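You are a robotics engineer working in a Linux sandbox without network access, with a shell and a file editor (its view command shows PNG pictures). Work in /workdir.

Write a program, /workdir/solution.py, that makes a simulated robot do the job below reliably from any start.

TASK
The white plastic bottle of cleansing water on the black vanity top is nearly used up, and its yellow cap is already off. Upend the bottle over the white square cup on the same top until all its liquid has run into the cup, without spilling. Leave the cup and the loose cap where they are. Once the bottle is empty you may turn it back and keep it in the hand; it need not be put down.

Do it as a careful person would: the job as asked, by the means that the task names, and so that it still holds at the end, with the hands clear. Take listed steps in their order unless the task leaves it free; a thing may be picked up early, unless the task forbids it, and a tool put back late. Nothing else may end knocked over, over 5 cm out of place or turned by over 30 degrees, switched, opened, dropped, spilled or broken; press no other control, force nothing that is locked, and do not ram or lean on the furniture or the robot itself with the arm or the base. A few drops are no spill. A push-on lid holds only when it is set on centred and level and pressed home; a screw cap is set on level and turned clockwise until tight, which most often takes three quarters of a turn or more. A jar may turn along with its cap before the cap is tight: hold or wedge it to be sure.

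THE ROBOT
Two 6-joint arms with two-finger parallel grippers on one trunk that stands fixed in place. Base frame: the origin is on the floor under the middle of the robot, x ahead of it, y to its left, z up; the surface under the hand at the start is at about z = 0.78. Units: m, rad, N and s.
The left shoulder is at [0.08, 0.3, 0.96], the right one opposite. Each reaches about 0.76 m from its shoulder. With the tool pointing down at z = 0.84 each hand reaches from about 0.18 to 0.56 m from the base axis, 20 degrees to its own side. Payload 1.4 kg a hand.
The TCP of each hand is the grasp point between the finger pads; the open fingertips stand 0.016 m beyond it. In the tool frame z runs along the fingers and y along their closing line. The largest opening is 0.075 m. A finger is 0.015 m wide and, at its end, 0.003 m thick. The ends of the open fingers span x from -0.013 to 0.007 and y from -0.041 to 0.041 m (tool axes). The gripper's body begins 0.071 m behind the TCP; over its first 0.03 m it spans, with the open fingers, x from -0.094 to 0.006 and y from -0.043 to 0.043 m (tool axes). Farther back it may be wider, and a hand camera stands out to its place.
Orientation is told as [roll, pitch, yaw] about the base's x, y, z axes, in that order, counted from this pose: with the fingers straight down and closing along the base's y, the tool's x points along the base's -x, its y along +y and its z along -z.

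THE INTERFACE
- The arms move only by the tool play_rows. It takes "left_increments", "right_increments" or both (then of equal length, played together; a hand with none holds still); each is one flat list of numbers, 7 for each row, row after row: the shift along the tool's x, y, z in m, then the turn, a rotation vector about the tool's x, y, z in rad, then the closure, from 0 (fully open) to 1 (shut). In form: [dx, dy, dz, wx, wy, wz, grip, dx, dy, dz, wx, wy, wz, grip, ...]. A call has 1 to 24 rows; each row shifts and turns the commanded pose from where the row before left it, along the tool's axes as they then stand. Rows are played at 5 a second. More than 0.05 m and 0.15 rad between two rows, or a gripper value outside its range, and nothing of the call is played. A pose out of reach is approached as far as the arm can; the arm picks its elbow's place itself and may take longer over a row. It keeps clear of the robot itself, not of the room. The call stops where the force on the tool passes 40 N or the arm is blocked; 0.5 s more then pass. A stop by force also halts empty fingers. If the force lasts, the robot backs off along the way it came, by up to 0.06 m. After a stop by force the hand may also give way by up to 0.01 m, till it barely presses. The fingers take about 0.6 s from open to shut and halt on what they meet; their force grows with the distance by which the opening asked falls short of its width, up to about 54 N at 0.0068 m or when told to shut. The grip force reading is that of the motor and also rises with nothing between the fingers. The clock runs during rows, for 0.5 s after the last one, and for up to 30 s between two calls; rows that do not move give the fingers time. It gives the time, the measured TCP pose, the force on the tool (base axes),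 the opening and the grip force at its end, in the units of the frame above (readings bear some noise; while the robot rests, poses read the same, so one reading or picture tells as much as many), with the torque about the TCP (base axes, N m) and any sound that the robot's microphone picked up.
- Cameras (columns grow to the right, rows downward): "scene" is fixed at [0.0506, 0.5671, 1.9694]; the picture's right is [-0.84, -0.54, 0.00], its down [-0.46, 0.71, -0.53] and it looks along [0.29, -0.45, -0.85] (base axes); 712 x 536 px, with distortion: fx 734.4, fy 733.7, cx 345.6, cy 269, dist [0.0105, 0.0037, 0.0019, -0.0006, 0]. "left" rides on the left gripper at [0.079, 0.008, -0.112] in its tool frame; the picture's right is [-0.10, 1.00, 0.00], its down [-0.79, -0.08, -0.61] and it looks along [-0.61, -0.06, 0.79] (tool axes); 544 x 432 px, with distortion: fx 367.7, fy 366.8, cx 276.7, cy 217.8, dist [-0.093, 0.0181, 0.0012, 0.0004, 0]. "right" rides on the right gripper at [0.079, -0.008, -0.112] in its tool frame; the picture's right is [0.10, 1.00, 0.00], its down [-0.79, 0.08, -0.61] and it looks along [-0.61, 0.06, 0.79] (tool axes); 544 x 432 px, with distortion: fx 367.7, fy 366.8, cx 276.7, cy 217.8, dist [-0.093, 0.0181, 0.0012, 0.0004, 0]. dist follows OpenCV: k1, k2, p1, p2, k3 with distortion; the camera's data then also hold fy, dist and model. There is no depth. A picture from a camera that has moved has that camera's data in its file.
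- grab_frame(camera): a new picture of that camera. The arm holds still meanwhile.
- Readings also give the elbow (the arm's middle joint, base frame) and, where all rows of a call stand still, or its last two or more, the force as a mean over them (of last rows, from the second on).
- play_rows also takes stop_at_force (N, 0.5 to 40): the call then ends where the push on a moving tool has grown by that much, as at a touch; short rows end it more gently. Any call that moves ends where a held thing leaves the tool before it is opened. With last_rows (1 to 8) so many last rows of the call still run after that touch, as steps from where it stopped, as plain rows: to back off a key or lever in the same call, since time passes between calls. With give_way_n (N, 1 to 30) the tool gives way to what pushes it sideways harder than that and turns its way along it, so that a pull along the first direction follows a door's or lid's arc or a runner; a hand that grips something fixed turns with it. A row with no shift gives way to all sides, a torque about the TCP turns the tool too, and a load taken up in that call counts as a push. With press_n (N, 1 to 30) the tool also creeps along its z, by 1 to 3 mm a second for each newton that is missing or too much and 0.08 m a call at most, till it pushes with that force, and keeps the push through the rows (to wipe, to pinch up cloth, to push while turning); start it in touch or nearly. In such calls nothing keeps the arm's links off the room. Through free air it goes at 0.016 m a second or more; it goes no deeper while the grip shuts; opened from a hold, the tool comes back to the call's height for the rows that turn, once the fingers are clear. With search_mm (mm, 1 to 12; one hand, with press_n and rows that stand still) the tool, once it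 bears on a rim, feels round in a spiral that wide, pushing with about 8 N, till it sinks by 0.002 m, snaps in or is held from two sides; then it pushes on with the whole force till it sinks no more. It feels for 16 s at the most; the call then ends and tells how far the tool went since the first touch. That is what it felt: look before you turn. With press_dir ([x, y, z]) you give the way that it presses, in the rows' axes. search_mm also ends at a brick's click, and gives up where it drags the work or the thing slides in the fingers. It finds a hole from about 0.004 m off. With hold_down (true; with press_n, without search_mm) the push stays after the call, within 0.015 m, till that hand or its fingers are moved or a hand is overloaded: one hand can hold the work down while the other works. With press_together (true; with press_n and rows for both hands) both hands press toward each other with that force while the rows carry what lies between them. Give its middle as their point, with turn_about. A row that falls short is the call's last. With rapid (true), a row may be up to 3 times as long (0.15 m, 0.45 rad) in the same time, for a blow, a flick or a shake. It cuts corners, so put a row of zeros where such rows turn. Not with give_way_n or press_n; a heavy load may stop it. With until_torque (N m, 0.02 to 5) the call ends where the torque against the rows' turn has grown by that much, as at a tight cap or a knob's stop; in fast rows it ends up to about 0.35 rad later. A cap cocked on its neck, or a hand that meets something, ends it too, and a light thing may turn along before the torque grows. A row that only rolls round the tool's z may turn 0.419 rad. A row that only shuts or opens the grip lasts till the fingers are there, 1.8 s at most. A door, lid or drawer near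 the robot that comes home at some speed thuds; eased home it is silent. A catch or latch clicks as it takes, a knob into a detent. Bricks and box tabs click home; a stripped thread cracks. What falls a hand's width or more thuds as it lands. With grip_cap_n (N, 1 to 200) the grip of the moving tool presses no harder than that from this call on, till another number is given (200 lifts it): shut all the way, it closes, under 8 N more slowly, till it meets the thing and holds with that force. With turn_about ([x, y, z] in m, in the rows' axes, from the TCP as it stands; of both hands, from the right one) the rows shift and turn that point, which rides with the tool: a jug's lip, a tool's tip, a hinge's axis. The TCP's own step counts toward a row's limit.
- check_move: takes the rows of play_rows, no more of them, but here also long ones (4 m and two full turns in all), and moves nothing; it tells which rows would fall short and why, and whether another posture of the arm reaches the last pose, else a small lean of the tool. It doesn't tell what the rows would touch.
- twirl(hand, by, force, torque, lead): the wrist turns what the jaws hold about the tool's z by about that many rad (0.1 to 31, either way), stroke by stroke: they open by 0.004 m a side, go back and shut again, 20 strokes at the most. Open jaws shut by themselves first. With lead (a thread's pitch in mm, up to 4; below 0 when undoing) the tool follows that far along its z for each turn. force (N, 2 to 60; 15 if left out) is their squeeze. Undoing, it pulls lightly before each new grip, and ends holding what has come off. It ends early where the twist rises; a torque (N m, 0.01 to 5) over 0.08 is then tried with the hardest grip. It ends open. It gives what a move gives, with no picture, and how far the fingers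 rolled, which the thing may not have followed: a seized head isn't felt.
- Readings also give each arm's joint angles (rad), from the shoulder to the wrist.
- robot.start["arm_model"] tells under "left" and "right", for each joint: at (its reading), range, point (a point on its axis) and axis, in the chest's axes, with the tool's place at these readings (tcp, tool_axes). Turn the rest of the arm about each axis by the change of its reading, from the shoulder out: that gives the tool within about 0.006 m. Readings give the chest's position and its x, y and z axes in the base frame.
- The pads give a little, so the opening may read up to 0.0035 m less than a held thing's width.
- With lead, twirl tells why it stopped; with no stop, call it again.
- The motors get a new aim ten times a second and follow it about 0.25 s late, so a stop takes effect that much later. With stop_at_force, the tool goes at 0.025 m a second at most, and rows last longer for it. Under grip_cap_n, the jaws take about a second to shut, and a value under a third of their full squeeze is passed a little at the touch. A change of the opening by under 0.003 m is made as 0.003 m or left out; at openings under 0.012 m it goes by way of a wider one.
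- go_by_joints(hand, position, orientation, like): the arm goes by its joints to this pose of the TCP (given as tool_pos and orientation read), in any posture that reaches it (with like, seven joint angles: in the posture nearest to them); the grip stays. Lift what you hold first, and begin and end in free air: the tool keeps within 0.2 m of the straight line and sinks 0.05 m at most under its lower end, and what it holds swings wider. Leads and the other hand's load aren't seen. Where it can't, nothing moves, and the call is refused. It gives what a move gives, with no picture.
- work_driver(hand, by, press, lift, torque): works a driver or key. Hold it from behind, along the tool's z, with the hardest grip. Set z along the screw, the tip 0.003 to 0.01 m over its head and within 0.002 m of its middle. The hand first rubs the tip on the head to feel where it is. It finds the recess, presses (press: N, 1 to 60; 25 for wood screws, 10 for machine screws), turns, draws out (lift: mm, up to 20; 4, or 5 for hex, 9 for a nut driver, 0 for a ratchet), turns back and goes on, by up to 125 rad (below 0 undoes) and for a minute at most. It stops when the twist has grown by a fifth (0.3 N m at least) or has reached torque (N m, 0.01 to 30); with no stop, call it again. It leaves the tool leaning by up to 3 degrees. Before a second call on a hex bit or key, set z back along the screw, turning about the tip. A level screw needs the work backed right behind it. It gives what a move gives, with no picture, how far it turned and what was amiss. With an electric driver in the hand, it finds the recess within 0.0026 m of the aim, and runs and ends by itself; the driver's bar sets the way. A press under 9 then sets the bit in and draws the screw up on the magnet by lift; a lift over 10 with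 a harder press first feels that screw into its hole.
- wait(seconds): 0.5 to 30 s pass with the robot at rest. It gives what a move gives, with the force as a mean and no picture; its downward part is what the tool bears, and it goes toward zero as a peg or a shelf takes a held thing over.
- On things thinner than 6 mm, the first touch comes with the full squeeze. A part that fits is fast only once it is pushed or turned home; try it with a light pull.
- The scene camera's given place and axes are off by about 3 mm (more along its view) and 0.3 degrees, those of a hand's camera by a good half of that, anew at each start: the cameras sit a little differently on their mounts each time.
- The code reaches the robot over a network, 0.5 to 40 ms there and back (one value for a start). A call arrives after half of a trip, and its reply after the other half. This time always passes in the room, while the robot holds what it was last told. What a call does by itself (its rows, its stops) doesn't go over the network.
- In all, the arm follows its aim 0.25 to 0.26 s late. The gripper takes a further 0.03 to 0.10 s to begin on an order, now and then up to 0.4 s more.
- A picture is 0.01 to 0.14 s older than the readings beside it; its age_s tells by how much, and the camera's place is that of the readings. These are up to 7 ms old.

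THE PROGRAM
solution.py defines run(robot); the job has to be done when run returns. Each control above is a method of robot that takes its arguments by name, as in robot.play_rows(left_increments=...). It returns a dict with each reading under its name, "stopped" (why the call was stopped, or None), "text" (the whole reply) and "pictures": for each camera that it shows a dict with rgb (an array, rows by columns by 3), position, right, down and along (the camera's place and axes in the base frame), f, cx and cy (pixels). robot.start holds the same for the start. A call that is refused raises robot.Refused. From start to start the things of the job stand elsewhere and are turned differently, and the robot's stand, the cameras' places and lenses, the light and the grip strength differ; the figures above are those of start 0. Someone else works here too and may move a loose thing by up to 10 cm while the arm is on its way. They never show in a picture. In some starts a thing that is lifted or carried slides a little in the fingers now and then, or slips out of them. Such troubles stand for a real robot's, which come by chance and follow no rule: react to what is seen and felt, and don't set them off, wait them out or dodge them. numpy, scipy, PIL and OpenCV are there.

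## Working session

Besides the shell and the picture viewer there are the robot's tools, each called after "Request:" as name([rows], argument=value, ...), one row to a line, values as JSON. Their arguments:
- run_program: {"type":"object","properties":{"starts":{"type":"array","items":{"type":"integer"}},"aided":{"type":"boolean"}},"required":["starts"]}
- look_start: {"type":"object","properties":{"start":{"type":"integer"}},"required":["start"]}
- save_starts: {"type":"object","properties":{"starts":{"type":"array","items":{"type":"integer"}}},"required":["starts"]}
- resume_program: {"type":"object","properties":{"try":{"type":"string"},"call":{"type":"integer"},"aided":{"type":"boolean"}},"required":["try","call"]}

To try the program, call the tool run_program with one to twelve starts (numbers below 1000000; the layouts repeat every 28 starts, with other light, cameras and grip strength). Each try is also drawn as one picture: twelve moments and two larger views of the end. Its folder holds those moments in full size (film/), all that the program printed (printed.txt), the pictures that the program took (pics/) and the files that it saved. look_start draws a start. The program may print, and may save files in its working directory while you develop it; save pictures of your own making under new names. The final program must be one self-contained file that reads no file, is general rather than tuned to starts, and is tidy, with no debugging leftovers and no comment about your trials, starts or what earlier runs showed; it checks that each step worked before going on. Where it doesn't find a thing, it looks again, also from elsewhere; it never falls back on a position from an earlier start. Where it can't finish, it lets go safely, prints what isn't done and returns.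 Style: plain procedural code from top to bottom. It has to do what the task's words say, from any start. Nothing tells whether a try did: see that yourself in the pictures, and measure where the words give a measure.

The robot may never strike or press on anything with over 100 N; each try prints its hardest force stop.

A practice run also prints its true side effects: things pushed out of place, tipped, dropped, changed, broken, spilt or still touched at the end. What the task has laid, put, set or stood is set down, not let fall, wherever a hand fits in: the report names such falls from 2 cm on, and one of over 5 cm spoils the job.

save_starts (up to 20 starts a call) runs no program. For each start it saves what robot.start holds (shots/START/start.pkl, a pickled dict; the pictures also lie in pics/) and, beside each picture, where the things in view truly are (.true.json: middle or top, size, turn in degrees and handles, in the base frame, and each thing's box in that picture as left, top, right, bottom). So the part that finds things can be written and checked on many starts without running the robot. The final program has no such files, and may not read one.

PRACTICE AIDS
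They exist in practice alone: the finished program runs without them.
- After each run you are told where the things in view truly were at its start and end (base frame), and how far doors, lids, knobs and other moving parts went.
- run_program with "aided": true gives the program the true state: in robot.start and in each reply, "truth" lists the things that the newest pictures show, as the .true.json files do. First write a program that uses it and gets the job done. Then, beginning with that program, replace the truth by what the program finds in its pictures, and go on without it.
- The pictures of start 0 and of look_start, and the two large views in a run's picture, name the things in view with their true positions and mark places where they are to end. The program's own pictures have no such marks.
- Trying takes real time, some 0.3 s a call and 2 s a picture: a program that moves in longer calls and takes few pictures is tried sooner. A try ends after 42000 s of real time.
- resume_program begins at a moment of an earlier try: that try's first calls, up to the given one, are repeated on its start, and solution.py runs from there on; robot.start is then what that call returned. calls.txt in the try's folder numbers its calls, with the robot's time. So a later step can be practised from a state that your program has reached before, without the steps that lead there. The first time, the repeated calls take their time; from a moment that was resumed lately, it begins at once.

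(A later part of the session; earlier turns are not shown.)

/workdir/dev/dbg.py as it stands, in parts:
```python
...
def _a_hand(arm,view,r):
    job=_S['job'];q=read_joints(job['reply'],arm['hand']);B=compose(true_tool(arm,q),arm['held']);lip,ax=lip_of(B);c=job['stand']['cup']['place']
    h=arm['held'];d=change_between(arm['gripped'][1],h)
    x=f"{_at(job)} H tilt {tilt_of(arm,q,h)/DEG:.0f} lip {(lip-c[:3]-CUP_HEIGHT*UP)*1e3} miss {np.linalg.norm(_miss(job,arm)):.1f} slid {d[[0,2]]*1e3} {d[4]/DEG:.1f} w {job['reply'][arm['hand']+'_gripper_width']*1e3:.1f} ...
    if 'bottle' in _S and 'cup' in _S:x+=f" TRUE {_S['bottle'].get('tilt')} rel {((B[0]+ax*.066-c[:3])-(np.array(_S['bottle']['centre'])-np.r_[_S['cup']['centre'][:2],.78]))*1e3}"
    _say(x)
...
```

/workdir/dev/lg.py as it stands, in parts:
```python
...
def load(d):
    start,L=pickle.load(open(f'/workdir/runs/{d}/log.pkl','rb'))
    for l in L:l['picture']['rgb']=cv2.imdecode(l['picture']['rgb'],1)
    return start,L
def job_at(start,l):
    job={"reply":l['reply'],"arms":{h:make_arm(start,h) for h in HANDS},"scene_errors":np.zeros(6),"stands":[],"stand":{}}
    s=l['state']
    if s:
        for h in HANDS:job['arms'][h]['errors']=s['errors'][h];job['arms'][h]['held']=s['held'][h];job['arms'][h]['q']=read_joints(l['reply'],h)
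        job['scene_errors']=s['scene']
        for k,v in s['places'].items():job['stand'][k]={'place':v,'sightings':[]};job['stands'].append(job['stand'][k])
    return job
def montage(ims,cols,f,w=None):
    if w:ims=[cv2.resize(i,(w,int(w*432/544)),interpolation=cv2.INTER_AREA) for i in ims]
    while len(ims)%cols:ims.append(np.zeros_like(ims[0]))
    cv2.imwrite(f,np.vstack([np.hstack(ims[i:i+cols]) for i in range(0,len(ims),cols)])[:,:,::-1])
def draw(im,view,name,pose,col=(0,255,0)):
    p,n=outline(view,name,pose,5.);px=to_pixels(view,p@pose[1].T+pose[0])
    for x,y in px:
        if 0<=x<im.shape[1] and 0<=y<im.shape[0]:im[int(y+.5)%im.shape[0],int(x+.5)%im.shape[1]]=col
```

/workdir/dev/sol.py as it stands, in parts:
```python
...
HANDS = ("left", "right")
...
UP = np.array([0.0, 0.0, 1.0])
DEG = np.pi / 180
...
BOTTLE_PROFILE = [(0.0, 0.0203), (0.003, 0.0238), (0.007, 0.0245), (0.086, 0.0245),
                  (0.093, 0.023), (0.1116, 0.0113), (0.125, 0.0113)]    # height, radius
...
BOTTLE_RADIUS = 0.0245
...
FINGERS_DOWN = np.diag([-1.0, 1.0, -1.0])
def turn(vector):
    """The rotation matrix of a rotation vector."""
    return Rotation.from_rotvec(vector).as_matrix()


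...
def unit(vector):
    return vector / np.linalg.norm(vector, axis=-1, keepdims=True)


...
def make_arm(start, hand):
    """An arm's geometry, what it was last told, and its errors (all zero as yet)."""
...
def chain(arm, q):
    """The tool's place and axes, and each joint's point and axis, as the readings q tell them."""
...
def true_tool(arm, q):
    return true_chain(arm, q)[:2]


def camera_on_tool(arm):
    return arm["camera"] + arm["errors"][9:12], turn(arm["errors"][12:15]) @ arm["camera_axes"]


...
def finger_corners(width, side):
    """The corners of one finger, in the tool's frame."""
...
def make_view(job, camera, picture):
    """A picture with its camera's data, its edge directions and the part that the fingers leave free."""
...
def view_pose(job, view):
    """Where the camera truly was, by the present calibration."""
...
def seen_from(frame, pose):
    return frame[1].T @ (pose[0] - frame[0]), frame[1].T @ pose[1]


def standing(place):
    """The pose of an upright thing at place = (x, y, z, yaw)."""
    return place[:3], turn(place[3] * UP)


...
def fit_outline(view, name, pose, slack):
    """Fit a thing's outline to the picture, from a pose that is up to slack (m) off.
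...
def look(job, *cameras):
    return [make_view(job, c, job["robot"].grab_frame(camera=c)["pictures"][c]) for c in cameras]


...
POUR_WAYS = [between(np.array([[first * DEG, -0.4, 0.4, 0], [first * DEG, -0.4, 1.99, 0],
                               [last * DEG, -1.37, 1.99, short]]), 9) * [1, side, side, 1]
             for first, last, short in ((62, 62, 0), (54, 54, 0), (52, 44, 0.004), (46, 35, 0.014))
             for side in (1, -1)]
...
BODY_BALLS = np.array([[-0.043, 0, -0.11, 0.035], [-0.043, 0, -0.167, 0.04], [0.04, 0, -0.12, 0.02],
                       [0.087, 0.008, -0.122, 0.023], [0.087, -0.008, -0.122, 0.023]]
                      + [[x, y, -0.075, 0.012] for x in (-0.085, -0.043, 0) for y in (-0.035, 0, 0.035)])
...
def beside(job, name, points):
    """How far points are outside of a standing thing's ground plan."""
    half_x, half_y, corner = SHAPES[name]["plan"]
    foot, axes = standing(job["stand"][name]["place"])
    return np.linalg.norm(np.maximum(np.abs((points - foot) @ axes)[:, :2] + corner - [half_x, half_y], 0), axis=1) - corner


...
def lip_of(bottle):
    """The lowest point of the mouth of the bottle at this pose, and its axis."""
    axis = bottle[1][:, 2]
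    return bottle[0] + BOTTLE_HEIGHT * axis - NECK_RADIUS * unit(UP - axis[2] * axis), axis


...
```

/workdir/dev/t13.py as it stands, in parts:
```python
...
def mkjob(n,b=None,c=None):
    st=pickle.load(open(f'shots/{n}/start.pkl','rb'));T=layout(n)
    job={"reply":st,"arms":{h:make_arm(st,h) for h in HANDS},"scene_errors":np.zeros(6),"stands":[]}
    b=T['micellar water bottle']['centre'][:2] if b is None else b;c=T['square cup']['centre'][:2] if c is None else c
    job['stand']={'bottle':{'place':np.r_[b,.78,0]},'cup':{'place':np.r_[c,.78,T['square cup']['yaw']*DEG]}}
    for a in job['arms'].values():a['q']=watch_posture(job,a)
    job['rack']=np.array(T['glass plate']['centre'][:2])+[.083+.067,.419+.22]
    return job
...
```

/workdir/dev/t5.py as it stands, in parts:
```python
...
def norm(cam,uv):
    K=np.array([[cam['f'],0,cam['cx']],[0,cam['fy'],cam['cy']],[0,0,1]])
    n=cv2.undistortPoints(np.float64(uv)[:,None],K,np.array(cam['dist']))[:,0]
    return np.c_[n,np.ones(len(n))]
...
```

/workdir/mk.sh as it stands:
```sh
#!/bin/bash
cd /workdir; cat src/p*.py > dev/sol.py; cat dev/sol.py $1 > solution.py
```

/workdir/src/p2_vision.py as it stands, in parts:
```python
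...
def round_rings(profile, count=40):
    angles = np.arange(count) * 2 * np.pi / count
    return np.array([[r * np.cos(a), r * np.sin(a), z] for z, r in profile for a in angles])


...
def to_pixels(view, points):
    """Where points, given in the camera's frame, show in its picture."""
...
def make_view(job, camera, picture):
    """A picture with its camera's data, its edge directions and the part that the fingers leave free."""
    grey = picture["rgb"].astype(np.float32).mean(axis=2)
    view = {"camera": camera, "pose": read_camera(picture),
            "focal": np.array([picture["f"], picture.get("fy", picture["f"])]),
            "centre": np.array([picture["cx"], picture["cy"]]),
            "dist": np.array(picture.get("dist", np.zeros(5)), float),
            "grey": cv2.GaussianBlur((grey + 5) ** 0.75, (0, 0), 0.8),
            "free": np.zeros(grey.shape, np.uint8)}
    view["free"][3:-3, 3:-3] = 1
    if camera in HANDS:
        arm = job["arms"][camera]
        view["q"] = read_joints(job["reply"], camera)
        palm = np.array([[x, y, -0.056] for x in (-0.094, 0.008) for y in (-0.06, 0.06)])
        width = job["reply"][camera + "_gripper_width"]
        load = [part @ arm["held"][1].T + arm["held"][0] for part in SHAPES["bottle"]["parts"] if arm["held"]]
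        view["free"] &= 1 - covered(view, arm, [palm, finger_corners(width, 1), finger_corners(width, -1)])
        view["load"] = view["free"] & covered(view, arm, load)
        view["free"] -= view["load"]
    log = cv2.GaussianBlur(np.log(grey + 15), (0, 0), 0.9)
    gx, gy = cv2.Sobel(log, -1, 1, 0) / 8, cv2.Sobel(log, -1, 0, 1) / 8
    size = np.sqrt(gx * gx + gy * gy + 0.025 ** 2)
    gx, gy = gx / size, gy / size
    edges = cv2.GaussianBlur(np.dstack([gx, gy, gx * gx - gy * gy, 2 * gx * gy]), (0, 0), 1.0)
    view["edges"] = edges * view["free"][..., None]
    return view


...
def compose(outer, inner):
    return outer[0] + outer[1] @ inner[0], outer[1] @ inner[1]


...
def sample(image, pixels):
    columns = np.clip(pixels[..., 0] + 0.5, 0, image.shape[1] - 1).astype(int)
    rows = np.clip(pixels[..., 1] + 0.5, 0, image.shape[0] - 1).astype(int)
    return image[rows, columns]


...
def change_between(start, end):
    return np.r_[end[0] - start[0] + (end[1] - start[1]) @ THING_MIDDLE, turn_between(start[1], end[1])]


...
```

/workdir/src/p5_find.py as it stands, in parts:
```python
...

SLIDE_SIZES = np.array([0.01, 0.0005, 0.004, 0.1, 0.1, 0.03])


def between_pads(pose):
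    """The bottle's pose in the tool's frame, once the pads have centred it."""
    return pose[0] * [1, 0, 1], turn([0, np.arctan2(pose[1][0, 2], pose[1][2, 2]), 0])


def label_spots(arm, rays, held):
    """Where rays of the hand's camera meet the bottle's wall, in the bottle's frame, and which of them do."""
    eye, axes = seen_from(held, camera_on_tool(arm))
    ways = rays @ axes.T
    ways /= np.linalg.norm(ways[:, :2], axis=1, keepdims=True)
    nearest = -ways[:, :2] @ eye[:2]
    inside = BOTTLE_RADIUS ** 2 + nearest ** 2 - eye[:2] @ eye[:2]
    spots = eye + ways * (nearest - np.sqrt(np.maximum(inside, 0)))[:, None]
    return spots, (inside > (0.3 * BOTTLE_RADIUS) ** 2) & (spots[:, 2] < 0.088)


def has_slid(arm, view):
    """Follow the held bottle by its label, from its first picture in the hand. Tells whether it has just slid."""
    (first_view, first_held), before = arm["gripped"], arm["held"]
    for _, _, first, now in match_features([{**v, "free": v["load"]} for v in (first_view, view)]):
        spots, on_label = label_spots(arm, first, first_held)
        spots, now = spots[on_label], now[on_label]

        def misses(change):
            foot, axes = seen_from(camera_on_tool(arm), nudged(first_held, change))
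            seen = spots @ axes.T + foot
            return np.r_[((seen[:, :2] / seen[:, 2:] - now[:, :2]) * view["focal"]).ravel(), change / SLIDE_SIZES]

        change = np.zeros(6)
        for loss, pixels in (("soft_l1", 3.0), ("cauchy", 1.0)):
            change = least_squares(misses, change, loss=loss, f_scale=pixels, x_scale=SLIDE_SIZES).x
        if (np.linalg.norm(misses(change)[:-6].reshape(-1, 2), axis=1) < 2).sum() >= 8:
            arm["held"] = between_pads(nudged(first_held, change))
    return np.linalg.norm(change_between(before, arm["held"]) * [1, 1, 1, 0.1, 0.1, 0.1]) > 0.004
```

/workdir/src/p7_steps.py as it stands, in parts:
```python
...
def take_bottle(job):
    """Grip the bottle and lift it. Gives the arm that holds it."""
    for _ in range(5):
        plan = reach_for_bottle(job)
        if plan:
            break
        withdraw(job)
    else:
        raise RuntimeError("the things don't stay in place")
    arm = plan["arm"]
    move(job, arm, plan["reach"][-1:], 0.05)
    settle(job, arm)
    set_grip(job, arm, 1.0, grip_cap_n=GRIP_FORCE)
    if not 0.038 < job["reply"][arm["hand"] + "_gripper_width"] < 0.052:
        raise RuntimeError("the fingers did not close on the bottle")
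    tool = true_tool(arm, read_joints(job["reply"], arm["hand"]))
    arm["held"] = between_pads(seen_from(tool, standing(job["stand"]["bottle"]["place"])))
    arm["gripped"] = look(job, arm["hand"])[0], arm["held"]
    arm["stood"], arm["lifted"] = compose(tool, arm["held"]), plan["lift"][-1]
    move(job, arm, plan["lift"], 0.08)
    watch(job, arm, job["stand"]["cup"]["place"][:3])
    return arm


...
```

View /workdir/pics/v.png

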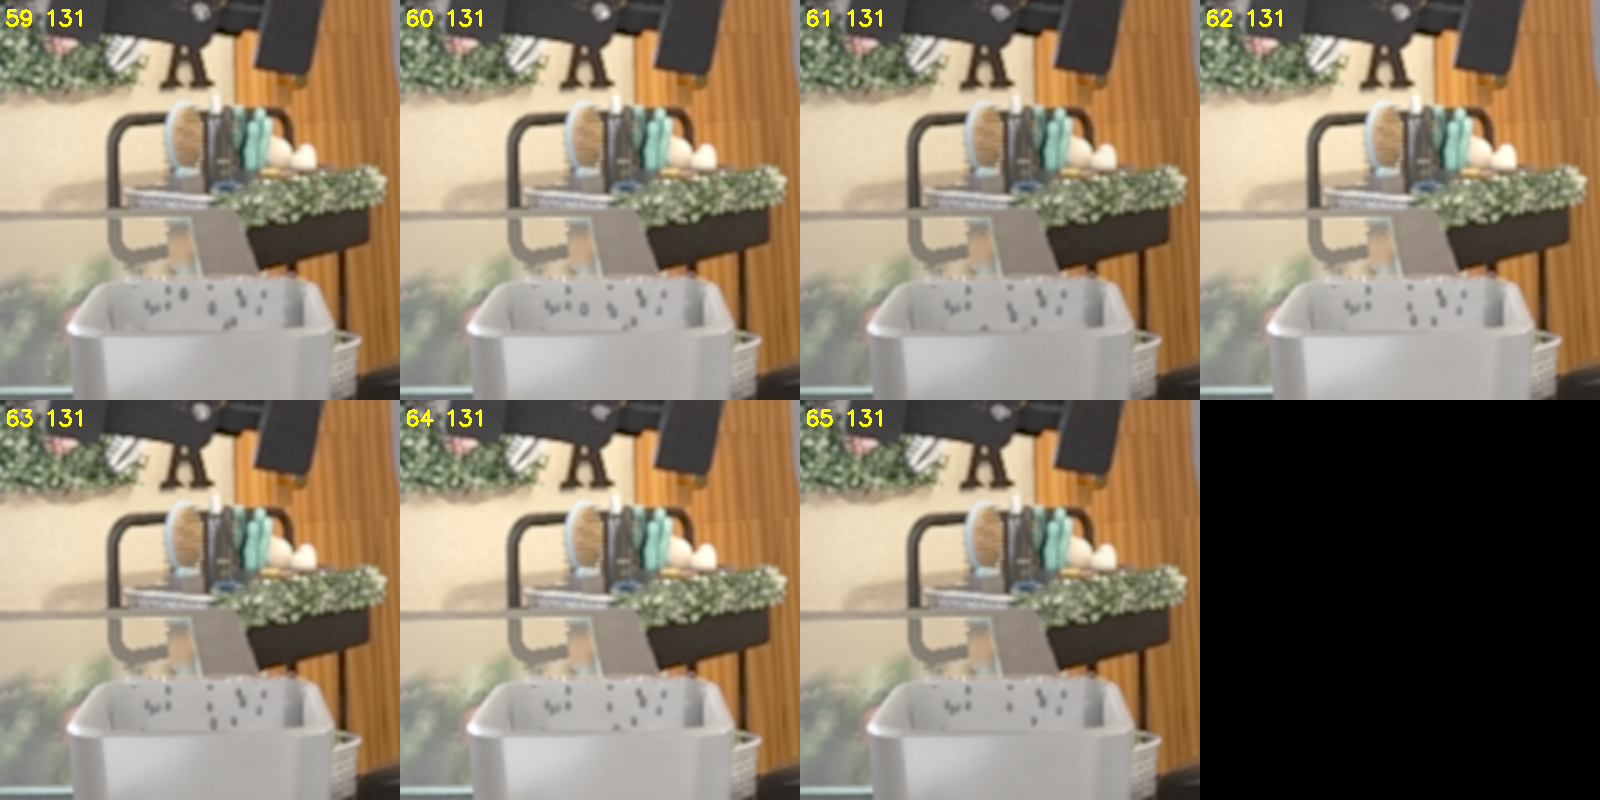

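```bash
cd /workdir/dev; cat > t29.py <<'E'
from lg import *
import glob
for d in sorted(glob.glob('/workdir/runs/014_*')):
    P=pickle.load(open(d+'/plays.pkl','rb'));H=[p['hand'] for p in P if p['held']]
    if not H:continue
    P=[p for p in P if p['hand']==H[-1]];R=[]
    for a,p in zip(P,P[1:]):
        if p['held'] and len(p['path'])<20 and abs(p['path'][-1][5])>.5:
            R.append(np.r_[p['reached']-a['reached'],p['reached']-p['path'][-1]-p['trim']]*1e3)
    R=np.array(R);o=d[-2:]+H[-1][0]
    for j in range(6):
        o+=' |'
        for s in(1,-1):
            m=R[:,j]*s>4;o+=f" {R[m,6+j].mean():3.0f}~{R[m,6+j].std():1.0f}({m.sum():2d})" if m.any() else '         .'
    print(o)
E
python t29.py
```

```text
30r |  -3~0( 1)   4~1(12) |  -9~8(17)   2~0( 1) |   3~12( 3)   8~8(13) |  -2~6( 6)  -3~14( 7) |   5~0( 1)  10~4(13) |  -4~9(10)   1~3( 4)
31l |         .   5~1(12) |  -8~3(13)   9~10( 2) |   7~2( 3)   6~5(13) |   4~5( 4)  -1~6( 9) |   9~1( 2)  15~4(13) |  -3~4(10)  -1~0( 2)
33r |  -3~3( 2)  -0~1(13) |  -8~2(16)  20~1( 3) |  -6~6( 4)   2~3(12) |   2~5( 2)   8~4(13) |   5~0( 1)   9~3(12) |  -9~4(10)  -5~4( 2)
36l |  -2~1(10)   4~1( 2) | -15~5(18)         . |   1~2( 3)   6~12(14) |  10~24( 5)  12~5(14) | -16~4(12)  -6~0( 1) |  17~10( 3)  10~4(12)
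38l |  -7~1(11)   3~0( 1) | -10~3(13)  15~8( 4) |   2~8( 4)   2~7(13) |   7~4( 5)   5~8(14) | -13~4(13)  -7~0( 1) |   5~3( 3)   4~6(12)
43l |  -1~1(15)   3~1( 9) |  -9~5(30)  16~9(12) |  -7~10(17)  -2~11(31) |  10~12(21)  13~6(27) |  -8~4(17)  -4~2( 3) |   5~4( 6)  11~4(30)
44l |         .   5~1(11) | -11~2(17)  12~7( 4) |   5~4( 5)   3~5(16) |   8~4( 5)   4~5(15) |   5~2( 2)  14~5(10) |  -5~4(14)  -6~1( 2)
```

```bash
cd /workdir/dev; cat > t30.py <<'E'
from lg import *
np.set_printoptions(precision=0,suppress=True,linewidth=200)
for d in sys.argv[1:]:
    start,L=load(d)
    P=pickle.load(open(f'/workdir/runs/{d}/plays.pkl','rb'));H=[p['hand'] for p in P if p['held']]
    P=[p for p in P if p['hand']==H[-1]];arm=make_arm(start,H[-1]);print(d)
    for a,p in zip(P,P[1:]):
        if p['held'] and len(p['path'])<20 and abs(p['path'][-1][5])>.5:
            cmd=p['path'][-1]+p['trim'];dc=cmd-a['path'][-1]-a['trim']
            f=lambda v:' '.join(f'{x*1e3:4.0f}' for x in v)
            print(p['n'],'dcmd',f(dc[1:4]),' e',f((p['reached']-cmd)[1:4]),' cart',f(chain(arm,p['reached'])[0]-chain(arm,cmd)[0]),' miss',f(chain(arm,p['reached'])[0]-chain(arm,p['path'][-1])[0]),' F',np.array(p['force']))
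E
python t30.py 014_start30 014_start36
```

```text
014_start30
44 dcmd  278 -807 1180  e   -5    6   -7  cart    3   -2    0  miss    2   -1   -3  F [-0. -1.  0.]
45 dcmd   -4    0   -1  e   -4    6   -1  cart    2   -3   -1  miss   -0   -1   -2  F [-3. -2. -2.]
49 dcmd  -13  335 -328  e   21  -15   16  cart    1   -2   -8  miss   -1    1   -8  F [ 4.  2. -1.]
52 dcmd   -0   -1  -15  e    2   12    1  cart   -1   -3   -6  miss   -2   -1    0  F [-4. -2. -2.]
55 dcmd   27  -25   -2  e  -11   10    0  cart   -0   -2    2  miss   -0    0    8  F [-3. -2.  0.]
58 dcmd   32   -5  -16  e   -5   -4   14  cart   -0   -2    2  miss   -0    1    3  F [-2. -0.  0.]
61 dcmd   14   -4  -12  e  -14   11    5  cart   -2   -2    2  miss   -2    0    1  F [-4. -3. -1.]
64 dcmd   18  -15   -1  e   -8    7    8  cart   -3   -1    1  miss   -1    1   -1  F [-6. -3. -0.]
67 dcmd    8   -2   -8  e   -9    2   13  cart   -3   -0    2  miss   -1    1    1  F [-2. -1.  1.]
70 dcmd    7    4  -11  e   -5    1    2  cart   -2    1    2  miss    1    2    0  F [-0.  0.  0.]
73 dcmd    9   -4    1  e   -9    5    3  cart   -1    0    2  miss    1   -0    0  F [-3. -2. -1.]
76 dcmd   16  -13   -2  e  -11    9   -1  cart   -2    1    2  miss   -0    0    0  F [-5. -2.  0.]
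79 dcmd   20  -20    1  e  -10    9   -2  cart   -2    1    1  miss    0    0   -1  F [-8. -3.  0.]
82 dcmd   22  -23    0  e  -12    6    2  cart   -1    1    2  miss    1   -0    1  F [-3. -1.  1.]
85 dcmd   27  -26   -1  e  -17   18   -9  cart   -2    1    3  miss   -0   -0    0  F [-7. -2.  0.]
88 dcmd   37  -40    7  e  -19   18   -9  cart   -1    1    4  miss    0   -0    1  F [-5. -1.  1.]
91 dcmd   41  -43    4  e   -9    8   -6  cart   -1    2    1  miss    0    1   -2  F [-8. -2.  0.]
94 dcmd   40  -46    5  e   -7   -2   10  cart   -1    2    2  miss    1    0    0  F [-3. -0.  1.]
97 dcmd   51  -58    2  e  -15   23  -31  cart   -1    2    2  miss    0   -1   -0  F [-4. -0. -0.]
014_start36
45 dcmd  473 -1098 1345  e  -18   33  -19  cart   -3   -4   -1  miss   -2   -3   -5  F [-6.  1. -2.]
46 dcmd    4  -18   11  e  -14   19   -7  cart   -2   -4    0  miss   -0   -1    0  F [-10.   3.  -4.]
50 dcmd  -17  350 -334  e    2   -1    9  cart   -2   -4   -3  miss    0   -0   -3  F [ 4. -2.  0.]
53 dcmd   10   12  -32  e   -7   -1   15  cart   -3   -3    2  miss   -1    1    4  F [-3.  0.  0.]
56 dcmd   19  -11   -8  e   -8   -1   14  cart   -3   -2    3  miss    0    0    2  F [-1.  0.  1.]
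59 dcmd   16  -13   -2  e   -5    2    6  cart   -2   -3    1  miss    1   -0   -1  F [-7.  3. -1.]
62 dcmd   13  -15    3  e   -9    4    8  cart   -3   -2    2  miss   -0    0    1  F [-2.  1. -0.]
65 dcmd   16  -11   -3  e   -8   -2   13  cart   -2   -1    3  miss    0    1    1  F [ 1. -0.  0.]
68 dcmd   11   -1  -10  e  -14    4    9  cart   -2    0    4  miss    0    2    2  F [-4.  2.  0.]
71 dcmd   12   -4   -6  e  -18    7   11  cart   -3    1    5  miss   -1    1    1  F [-4.  2.  0.]
74 dcmd    9   -1   -8  e  -13    4   10  cart   -2    1    4  miss    0    1   -1  F [-2.  1. -0.]
77 dcmd    9    0  -10  e  -15    0   12  cart   -1    0    5  miss    1   -1    1  F [0. 0. 0.]
80 dcmd   15   -1  -12  e  -14   -5   20  cart   -1   -0    6  miss   -0   -1    1  F [-3.  2.  1.]
83 dcmd   17   -8  -10  e  -15    0   19  cart   -2    0    4  miss   -1   -0   -1  F [-6.  4. -0.]
86 dcmd   21  -19   -4  e  -17    4   16  cart   -2    1    5  miss   -0    1    0  F [-6.  3.  1.]
89 dcmd   28  -23   -4  e  -20   17    4  cart   -2    1    3  miss   -1    0   -2  F [-5.  4.  0.]
92 dcmd   33  -35    3  e  -16    4   17  cart   -1    2    4  miss    1    1    0  F [-2.  2.  0.]
95 dcmd   34  -26  -10  e  -22    8   17  cart   -1    2    5  miss   -0   -0    1  F [-1.  1.  1.]
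98 dcmd   45  -42   -2  e  -28   18    8  cart   -1    2    6  miss   -1    1    1  F [-6.  6.  0.]
101 dcmd   53  -59   10  e   -9  -18   52  cart    0    2    4  miss    1   -0   -1  F [-6.  6.  0.]
```

```bash
cd /workdir/dev; cat > t31.py <<'E'
from lg import *
np.set_printoptions(precision=1,suppress=True,linewidth=200)
ims=[]
start,L=load('014_start39')
for n in (30,35,34,36):
    l=next(l for l in L if l['n']==n);job=job_at(start,l);v=make_view(job,l['camera'],l['picture']);im=np.uint8(255*(l['picture']['rgb']/255.)**.7)
    P=seen_from(view_pose(job,v),standing(job['stand']['bottle']['place']));draw(im,v,'bottle',P)
    f=fit_outline(v,'bottle',P,.008);print(n,l['camera'],f and (f['score'],f['shown']))
    if f:draw(im,v,'bottle',f['pose'],(255,0,0))
    ims.append(im)
for d,ns in (('014_start43',(39,58,61)),('014_start31',(54,))):
  start,L=load(d)
  for n in ns:
    l=min((l for l in L if l['camera']=='left'),key=lambda l:abs(l['n']-n));ims.append(np.uint8(255*(l['picture']['rgb']/255.)**.7));print(l['n'])
montage(ims,4,'/workdir/pics/v.png',440)
E
python t31.py; grep " H " ../runs/014_start31/out.txt | sed 's/  */ /g' | cut -c1-130 | head -6
```

```text
30 right (np.float64(0.7116856345501659), np.float64(1.0))
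35 right (np.float64(0.5185600969944305), np.float64(0.6645161290322581))
34 left (np.float64(0.1622764658709552), np.float64(1.0))
36 scene (np.float64(0.33561798420111544), np.float64(1.0))
39
58
61
54
[43 t60] H tilt 1 lip [-126. -177.6 142.7] miss 19.0 slid [ 1.4 -0.9] -0.7 w 45.2 TRUE 2 rel [0.3 3.8 3. ]
[49 t69] H tilt 66 lip [-13.2 -11.5 135.4] miss 1.3 slid [ 1.3 -0.9] -0.9 w 45.2 TRUE 66 rel [-2.7 4.4 1.6]
[52 t74] H tilt 66 lip [-13.3 -12.3 44.2] miss 12.1 slid [ 1.5 -1.1] -2.0 w 45.2 TRUE 66 rel [-2.2 0.9 1.7]
[55 t77] H tilt 70 lip [-11.5 -12.3 61.3] miss 8.4 slid [ 1.6 -0.4] -5.0 w 44.8 SLID TRUE 70 rel [-2.3 0.9 0.9]
[58 t81] H tilt 77 lip [ -7.2 -15.9 51. ] miss 4.8 slid [ 1.9 -0.6] -4.2 w 44.8 TRUE 76 rel [-3.2 -1.4 1.9]
[61 t85] H tilt 84 lip [ -5.7 -14.8 45.8] miss 5.2 slid [ 1.8 -0.3] -4.3 w 44.8 TRUE 83 rel [-2. 0.6 1.4]
```

View /workdir/pics/v.png

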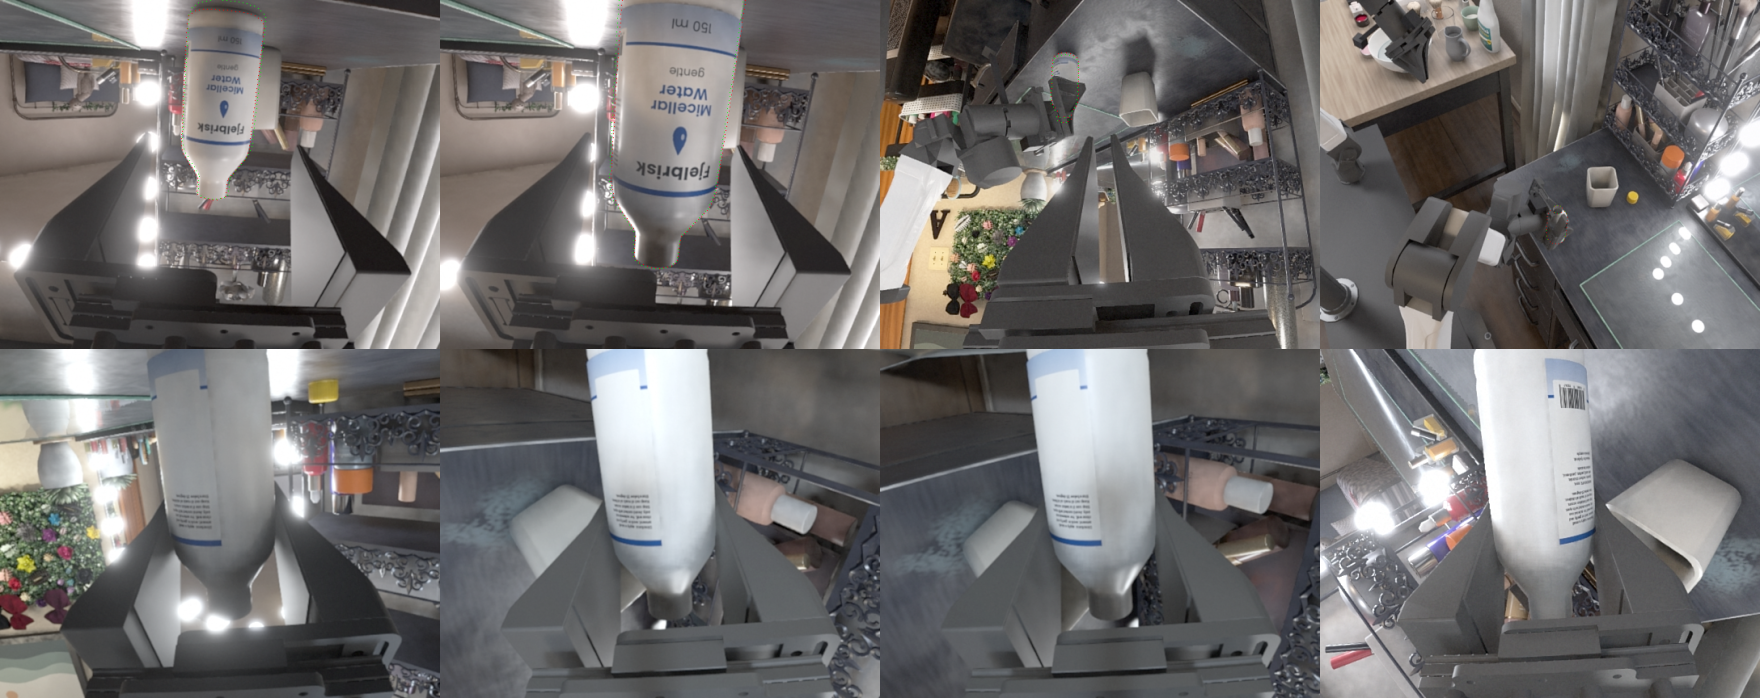

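```bash
cd /workdir; python - <<'E'
p='src/p5_find.py';s=open(p).read()
i=s.index('SLIDE_SIZES =')
s=s[:i]+'''def between_pads(pose):
    """The bottle's pose in the tool's frame, once the pads have centred it."""
    return pose[0] * [1, 0, 1], turn([0, np.arctan2(pose[1][0, 2], pose[1][2, 2]), 0])


BOTTLE_WALL = round_rings([(z, BOTTLE_RADIUS) for z in np.arange(0.005, 0.088, 0.0007)], 120)
SLIDE_SIZES = np.array([0.005, 0.002, 5 * DEG, 3 * DEG])     # along the tool's x and z, pivot and spin


def label_marks(view, blur):
    """The edges of the print that run across the held bottle, which light and gloss change little."""
    slope = cv2.Sobel(cv2.GaussianBlur(np.log(view["red"] + 15), (0, 0), blur), -1, 0, 1) * blur / 8
    return slope / np.hypot(slope, 0.04) * view["load"]


def wall_pixels(arm, view, spots, held):
    foot, axes = seen_from(camera_on_tool(arm), held)
    return np.float32(to_pixels(view, spots @ axes.T + foot))


def note_label(arm, view):
    """Keep the picture of the freshly gripped bottle, and the spots of its wall that show in it."""
    to_eye = unit(seen_from(arm["held"], camera_on_tool(arm))[0] - BOTTLE_WALL)
    spots = BOTTLE_WALL[(to_eye * BOTTLE_WALL)[:, :2].sum(axis=1) > 0.3 * BOTTLE_RADIUS]
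    spots = spots[sample(view["load"], wall_pixels(arm, view, spots, arm["held"])) > 0]
    arm["label"], arm["slide"] = (view, spots, arm["held"]), np.zeros(4)


def has_slid(arm, view):
    """Follow the held bottle by its label, as it may slide or turn between the pads. Tells whether it just has."""
    (first_view, spots, first_held), before = arm["label"], arm["held"]

    def held(slide):
        x, z, pivot, spin = slide * SLIDE_SIZES
        return compose(compose(([x, 0, z], turn([0, pivot, 0])), first_held), (np.zeros(3), turn(spin * UP)))

    def read(marks, slide):
        return cv2.remap(marks, wall_pixels(arm, view, spots, held(slide))[None], None, cv2.INTER_LINEAR)[0]

    def misses(slide, first, marks):
        return np.r_[read(marks, slide) - first, slide - arm["slide"]]

    guesses = [arm["slide"] + [x, 0, pivot, 0] for x in np.arange(-4, 4.1, 0.25) for pivot in np.arange(-4, 4.1, 0.5)]
    for blur in (4.0, 2.5, 1.3):
        pictures = read(label_marks(first_view, blur), np.zeros(4)), label_marks(view, blur)
        best = min(guesses, key=lambda slide: np.linalg.norm(misses(slide, *pictures)))
        slide = best + least_squares(lambda step: misses(best + step - 1, *pictures), np.ones(4), diff_step=0.01).x - 1
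        guesses = [slide, arm["slide"]]
    if np.corrcoef(pictures[0], read(pictures[1], slide))[0, 1] > 0.5:
        arm["slide"], arm["held"] = slide, between_pads(held(slide))
    arm["fit"] = np.corrcoef(pictures[0], read(pictures[1], slide))[0, 1]
    return np.linalg.norm(change_between(before, arm["held"]) * [1, 1, 1, 0.1, 0.1, 0.1]) > 0.004
'''
open(p,'w').write(s)
p='src/p2_vision.py';s=open(p).read()
s=s.replace('''"free": np.zeros(grey.shape, np.uint8)}''','''"red": np.float32(picture["rgb"][..., 0]), "free": np.zeros(grey.shape, np.uint8)}''')
open(p,'w').write(s)
p='src/p7_steps.py';s=open(p).read()
s=s.replace('''    arm["gripped"] = look(job, arm["hand"])[0], arm["held"]
''','''    note_label(arm, look(job, arm["hand"])[0])
''')
open(p,'w').write(s)
p='dev/dbg.py';s=open(p).read()
s=s.replace("d=change_between(arm['gripped'][1],h)","d=arm['slide']*SLIDE_SIZES").replace("slid {d[[0,2]]*1e3} {d[4]/DEG:.1f}","slid {d[:2]*1e3} {d[2]/DEG:.1f} fit {arm.get('fit',0):.2f}")
open(p,'w').write(s)
E
./mk.sh; cd dev; cat > t21.py <<'E'
from lg import *
import time
np.set_printoptions(precision=1,suppress=True,linewidth=200)
rng=np.random.default_rng(0)
for d in sys.argv[2:]:
    start,L=load(d);own=next(h for h in HANDS if L[-1]['state']['held'][h] is not None)
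    O=[l for l in L if l['camera']==own and l['state'] and l['state']['held'][own] is not None][:20]
    h0=O[0]['state']['held'][own]
    def mk(l):
        job=job_at(start,l);job['arms'][own]['held']=h0;return job,make_view(job,own,l['picture'])
    job,v0=mk(O[0]);arm=job['arms'][own];note_label(arm,v0);R=[];t=time.time()
    for l in O[1:]:
        if sys.argv[1]=='r':arm['slide']=rng.uniform(-1,1,4)*[2.5,2,2.5,1]
        has_slid(arm,mk(l)[1]);R.append(np.r_[arm['slide']*SLIDE_SIZES*[1e3,1e3,1/DEG,1/DEG],arm['fit']*10])
    R=np.array(R);print(d,len(arm['label'][1]),'min',R.min(0),'max',R.max(0),'last',R[-1],round((time.time()-t)/len(R),2))
    if d.endswith('31'):print(R[:8].T)
E
python t21.py n 013_start7 014_start{30,31,33,36,38,43,44}; python t21.py r 014_start{38,43,44}
```

```text
013_start7 3680 min [-0.7 -0.9 -2.3 -1.4  6.8] max [-0.2 -0.1 -0.8 -0.3  8.2] last [-0.4 -0.5 -1.5 -0.5  7.4] 0.15
014_start30 3774 min [-0.  -0.  -0.   0.   9.3] max [ 0.  -0.   0.1  0.2  9.7] last [ 0.  -0.   0.1  0.2  9.4] 0.15
014_start31 4073 min [ 1.1 -1.5 -5.1 -5.7  7.1] max [ 1.9 -0.9 -1.3 -0.5  7.6] last [ 1.8 -1.3 -5.  -5.5  7.2] 0.16
[[ 1.2  1.1  1.5  1.8  1.8  1.8  1.8  1.8]
 [-0.9 -0.9 -1.2 -1.5 -1.5 -1.5 -1.5 -1.5]
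 [-1.3 -1.7 -1.9 -5.1 -5.1 -5.1 -5.1 -5.1]
 [-0.5 -1.4 -3.8 -5.7 -5.7 -5.7 -5.7 -5.7]
 [ 7.6  7.5  7.3  7.5  7.5  7.4  7.4  7.4]]
014_start33 3837 min [-0.2 -0.2 -0.6  0.5  6.7] max [-0.1  0.  -0.4  0.6  8.5] last [-0.1 -0.2 -0.4  0.5  7.5] 0.15
014_start36 3769 min [-15.8   1.  -23.2  -1.6   5.3] max [-5.   5.9 -6.1  8.4  6.6] last [-14.3   5.3 -20.3   5.    5.7] 0.15
014_start38 3835 min [-0.3  0.1 -0.3  0.2  8.3] max [-0.2  0.2 -0.3  0.5  9. ] last [-0.3  0.2 -0.3  0.3  8.6] 0.15
014_start43 3728 min [-0.1  0.1  0.1 -0.5  8.3] max [-0.   0.2  0.1  0.2  9.1] last [-0.   0.1  0.1 -0.5  8.7] 0.15
014_start44 3706 min [-0.3 -1.  -2.8 -7.1  7.9] max [ 1.   0.4 -0.6 -0.5  8.6] last [-0.3 -1.  -2.8 -7.1  7.9] 0.15
014_start38 3835 min [-0.4 -0.1 -0.8 -0.   8.3] max [-0.1  0.7  0.8  0.5  9. ] last [-0.2  0.6  0.4  0.5  8.5] 0.18
014_start43 3728 min [-0.1 -0.1 -0.3 -0.8  8.3] max [0.1 0.6 0.8 0.2 9.1] last [-0.   0.3  0.4 -0.4  8.7] 0.17
014_start44 3706 min [-0.4 -1.3 -3.2 -6.8  7.8] max [ 1.1  0.7 -0.1 -0.5  8.6] last [-0.4 -1.  -3.  -5.6  7.8] 0.17
```

```bash
cd /workdir/dev; cat > t32.py <<'E'
from lg import *
ims=[];ms=[]
for d,ks in (('014_start36',(0,1,8)),('013_start7',(0,8)),('014_start31',(0,8))):
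    start,L=load(d);own=next(h for h in HANDS if L[-1]['state']['held'][h] is not None)
    O=[l for l in L if l['camera']==own and l['state'] and l['state']['held'][own] is not None]
    for k in ks:
        l=O[k];job=job_at(start,l);job['arms'][own]['held']=O[0]['state']['held'][own];v=make_view(job,own,l['picture'])
        ims.append(l['picture']['rgb'][:300,160:380]);m=np.uint8(128+127*label_marks(v,2.5))[:300,160:380];ms.append(np.dstack([m]*3))
montage(ims+ms,7,'/workdir/pics/v.png')
E
python t32.py
```

```text
(no output)
```

View /workdir/pics/v.png

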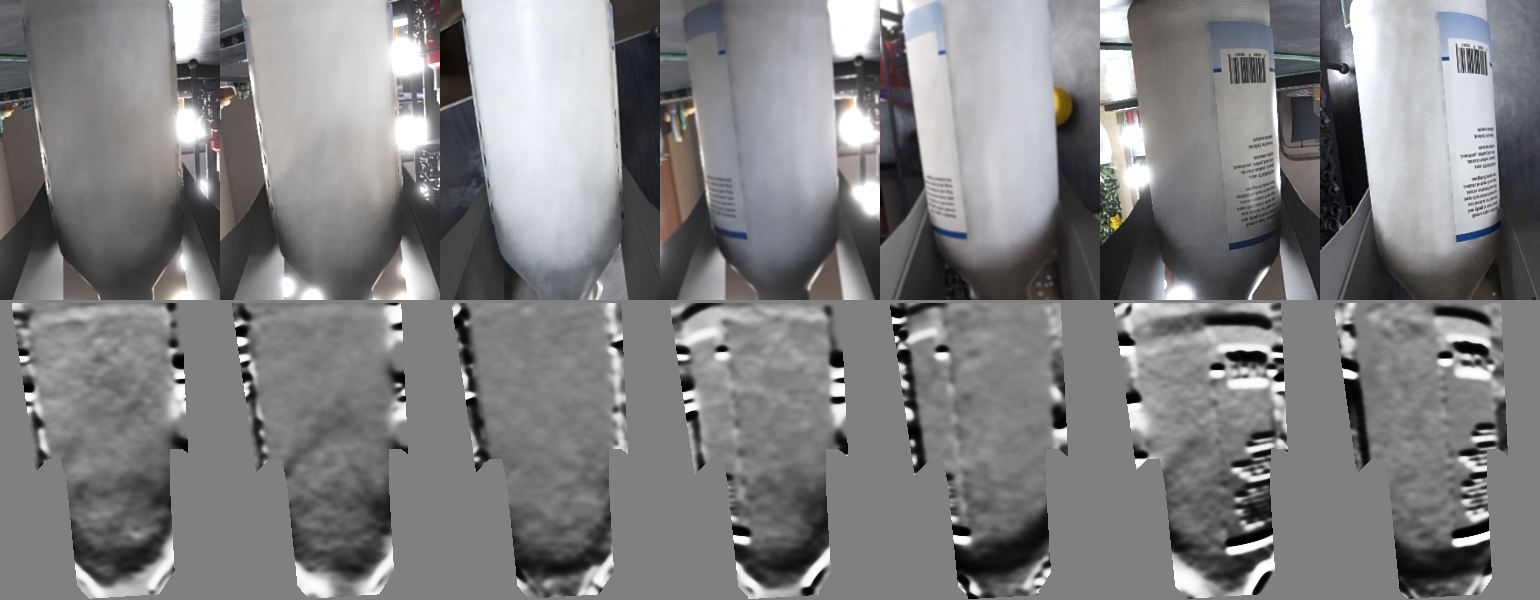

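```bash
cd /workdir; python - <<'E'
p='src/p5_find.py';s=open(p).read()
s=s.replace('''    slope = cv2.Sobel(cv2.GaussianBlur(np.log(view["red"] + 15), (0, 0), blur), -1, 0, 1) * blur / 8
''','''    log = np.log(view["red"] + 15)
    slope = cv2.Sobel(cv2.GaussianBlur(log, (0, 0), blur) - cv2.GaussianBlur(log, (0, 0), blur, sigmaY=2.5 * blur), -1, 0, 1) * blur / 8
''').replace("np.arange(0.005, 0.088, 0.0007)","np.arange(0.008, 0.086, 0.0007)")
open(p,'w').write(s)
E
./mk.sh; cd dev; python t21.py n 013_start7 014_start{33,36,43,44}; cat > t33.py <<'E'
from lg import *
np.set_printoptions(precision=1,suppress=True,linewidth=200)
for d in sys.argv[1:]:
    start,L=load(d);own=next(h for h in HANDS if L[-1]['state']['held'][h] is not None)
    O=[l for l in L if l['camera']==own and l['state'] and l['state']['held'][own] is not None][:20]
    h0=O[0]['state']['held'][own];R=[]
    for l in O:
        job=job_at(start,l);arm=job['arms'][own];arm['held']=None;v=make_view(job,own,l['picture'])
        cam=camera_on_tool(arm);f=fit_outline(v,'bottle',seen_from(cam,h0),.006)
        def held(s):return compose((np.array([s[0]*.01,0,s[1]*.002]),turn([0,s[2]*.15,0])),h0)
        def m(s):return np.r_[s,f['rows']@change_between(f['pose'],seen_from(cam,held(s)))+f['rest']]
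        R.append(np.r_[least_squares(m,np.zeros(3)).x*[10,2,.15/DEG],f['score']*10])
    R=np.array(R);print(d,'x',R[:,0].round(0).astype(int),'pivot',R[:,2].mean().round(1),R[:,2].std().round(1),'z',R[:,1].mean().round(1),R[:,1].std().round(1))
E
python t33.py 013_start7 014_start{30,31,33,36,38,43,44}
```

```text
013_start7 3613 min [-0.  -0.  -0.2 -0.5  7.6] max [ 0.1  0.2  0.3 -0.   8.8] last [-0.  -0.  -0.1 -0.2  8.6] 0.17
014_start33 3759 min [-0.1 -0.  -0.2  0.2  7.1] max [-0.   0.1  0.   0.4  8.4] last [-0.  -0.   0.   0.3  7.9] 0.16
014_start36 3685 min [0.  0.  0.  0.  2.9] max [0. 0. 0. 0. 4.] last [0.  0.  0.  0.  3.3] 0.17
014_start43 3655 min [-0.   0.1  0.1 -0.6  9.5] max [ 0.   0.1  0.2 -0.3  9.7] last [-0.   0.1  0.2 -0.6  9.5] 0.15
014_start44 3627 min [-0.4 -1.1 -3.  -7.8  8.3] max [ 1.1  0.3 -0.3 -0.8  9.1] last [-0.4 -1.1 -3.  -7.2  8.4] 0.16
013_start7 x [-2 -2 -1 -1  2  3  6 -1 -2 -2 -2 -3 -2 -3 -2 -2 -2 -3 -3 -2] pivot -1.1 1.1 z 2.3 0.6
014_start30 x [ 0  1 -1 -1 -2 -2 -1  4 -2 -2  0 -1 -1  3 -1  4  4  4  6  5] pivot -0.8 0.4 z 1.7 0.7
014_start31 x [-3 -5  0  2 -2  5  6  6  0  5  5  5  3  3  1  5 -2 -2 -2 -2] pivot -5.5 2.3 z 1.9 0.8
014_start33 x [ 1 -1 -2 -2  5  4  4  3  5  6  3  6  5  7  3  4  3  2  5  6] pivot -0.6 0.2 z 2.1 0.8
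014_start36 x [ 2  0  0 -1 -1 -1 -1  0 -1  0  3  6  6  2  4  5  6  0  0  0] pivot -0.6 0.7 z 0.5 0.8
014_start38 x [ 1 -1  3  1 -1  3  0 -3 -4 -4 -4 -4  2  2  0  3  4 -4  2  2] pivot -0.9 0.5 z 1.6 0.7
014_start43 x [ 2  1 -1  2 -2 -2 -2 -2 -1 -2 -2 -1 -1  2 -1 -2 -2 -2 -1 -2] pivot -1.2 0.9 z -0.4 0.4
014_start44 x [-2  0 -1 -1 -2 -1 -2 -2 -1 -2 -2 -2 -1 -1 -1 -1  3 -2  4  4] pivot -2.2 1.3 z 1.8 0.5
```

```bash
cd /workdir; cat > dev/t34.py <<'E'
import sys;sys.path.insert(0,'dev')
from t13 import *
held=between_pads(seen_from((np.array([0,0,.078]),turn([0,20*DEG-np.pi/2,0])@FINGERS_DOWN),(np.zeros(3),np.eye(3))))
skin=round_rings([(z,np.interp(z,*np.transpose(BOTTLE_PROFILE))) for z in np.r_[0:.08:.01,.08:.1251:.003]],36)@held[1].T+held[0]
fing=np.vstack([[a+(b-a)*t for a,b in itertools.combinations(finger_corners(.046,s),2) for t in np.linspace(0,1,9)] for s in(1,-1)])
job=mkjob(2);arm=job['arms']['left'];c=job['stand']['cup']['place']
for wi in (1,3,7):
  way=POUR_WAYS[wi];print('way',way[0][0]/DEG)
  for st in way:
    q=np.array([0,.6,1.5,np.pi/2+st[0]-2.1,np.pi/2+st[1],st[2]]);T=true_tool(arm,q);lip,ax=lip_of(compose(T,held));t=np.arccos(ax[2])/DEG
    if not 88<t<125:continue
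    o=f'{t:4.0f}'
    for yaw in (0,45):
      c[3]=np.arctan2(ax[1],ax[0])+yaw*DEG
      for back in (.005,.011,.017):
        sh=np.r_[c[:2]-back*unit(ax[:2])-lip[:2],-lip[2]];h=[]
        for P,r in ((skin,0),(fing,0),(BODY_BALLS[:,:3],BODY_BALLS[:,3])):
            W=T[0]+P@T[1].T+sh;g=np.abs(beside(job,'cup',W)+.002)-.002-r
            h.append((-1.5*np.maximum(g-.003,0)-W[:,2]+r).max()*1e3)
        o+=f' | {h[0]:3.0f}{h[1]:4.0f}{h[2]:4.0f}'
      o+=' |'
    print(o)
E
python dev/t34.py
```

```text
way 62.0
  90 |  12  14 -39 |   9  12 -33 |   5  12 -28 | |  13  14 -34 |  13  12 -30 |  11  10 -30 |
  94 |   9  10 -39 |   7   9 -32 |   3   9 -27 | |  10  10 -37 |  10   9 -32 |   8   8 -32 |
  98 |   7   7 -39 |   5   6 -33 |   2   5 -26 | |   8   6 -37 |   7   6 -29 |   5   5 -29 |
 101 |   4   3 -39 |   3   3 -33 |   1   2 -26 | |   5   3 -35 |   5   2 -27 |   3   2 -26 |
 107 |   1   2 -36 |   0   2 -31 |  -1   2 -24 | |   2   2 -33 |   2   2 -25 |   0   2 -20 |
 112 |  -1   4 -34 |  -2   4 -28 |  -3   5 -21 | |  -1   3 -30 |  -1   4 -21 |  -2   4 -14 |
 117 |  -4   7 -32 |  -5   8 -24 |  -5   9 -17 | |  -4   5 -26 |  -4   6 -17 |  -5   7  -9 |
 122 |  -7  11 -28 |  -7  12 -20 |  -7  14 -12 | |  -8   7 -21 |  -7   9 -12 |  -7  11  -4 |
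way 54.0
  89 |  13  16 -35 |   9  15 -29 |   5  15 -24 | |  14  18 -31 |  13  16 -27 |  11  15 -26 |
  94 |   9  12 -34 |   6  12 -27 |   3  11 -22 | |  10  13 -33 |   9  12 -29 |   8  11 -26 |
 100 |   6   8 -33 |   4   8 -27 |   1   8 -21 | |   7   8 -37 |   6   8 -31 |   4   8 -25 |
 104 |   3   6 -34 |   2   7 -27 |  -0   7 -21 | |   4   6 -35 |   4   6 -28 |   2   7 -21 |
 109 |   0   8 -31 |  -1   9 -24 |  -2   9 -18 | |   1   7 -32 |   1   8 -25 |  -1   8 -17 |
 114 |  -2  10 -28 |  -3  11 -21 |  -4  11 -14 | |  -2   9 -29 |  -2   9 -21 |  -3  10 -14 |
 118 |  -5  13 -24 |  -5  14 -16 |  -6  14  -9 | |  -5  10 -25 |  -5  11 -17 |  -5  12  -9 |
 123 |  -8  16 -18 |  -8  17 -11 |  -7  19  -4 | |  -8  12 -20 |  -8  14 -12 |  -8  16  -4 |
way 46.0
  95 |   9  14 -27 |   6  14 -21 |   3  13 -16 | |  10  14 -28 |   9  14 -24 |   8  14 -22 |
 101 |   5  13 -26 |   3  13 -20 |   1  13 -14 | |   6  12 -31 |   6  13 -27 |   4  13 -23 |
 106 |   2  13 -26 |   0  13 -19 |  -1  13 -13 | |   2  12 -35 |   2  12 -28 |   1  13 -21 |
 111 |  -1  16 -21 |  -2  17 -15 |  -3  17  -9 | |  -1  14 -31 |  -1  15 -24 |  -2  16 -18 |
 115 |  -3  19 -16 |  -4  20  -9 |  -5  20  -3 | |  -3  16 -28 |  -3  18 -21 |  -4  18 -14 |
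 120 |  -6  23 -10 |  -6  23  -3 |  -6  24   3 | |  -6  19 -23 |  -6  21 -16 |  -6  22 -10 |
 124 |  -8  26  -3 |  -8  27   4 |  -7  30   9 | |  -8  22 -19 |  -8  24 -12 |  -8  26  -5 |
```

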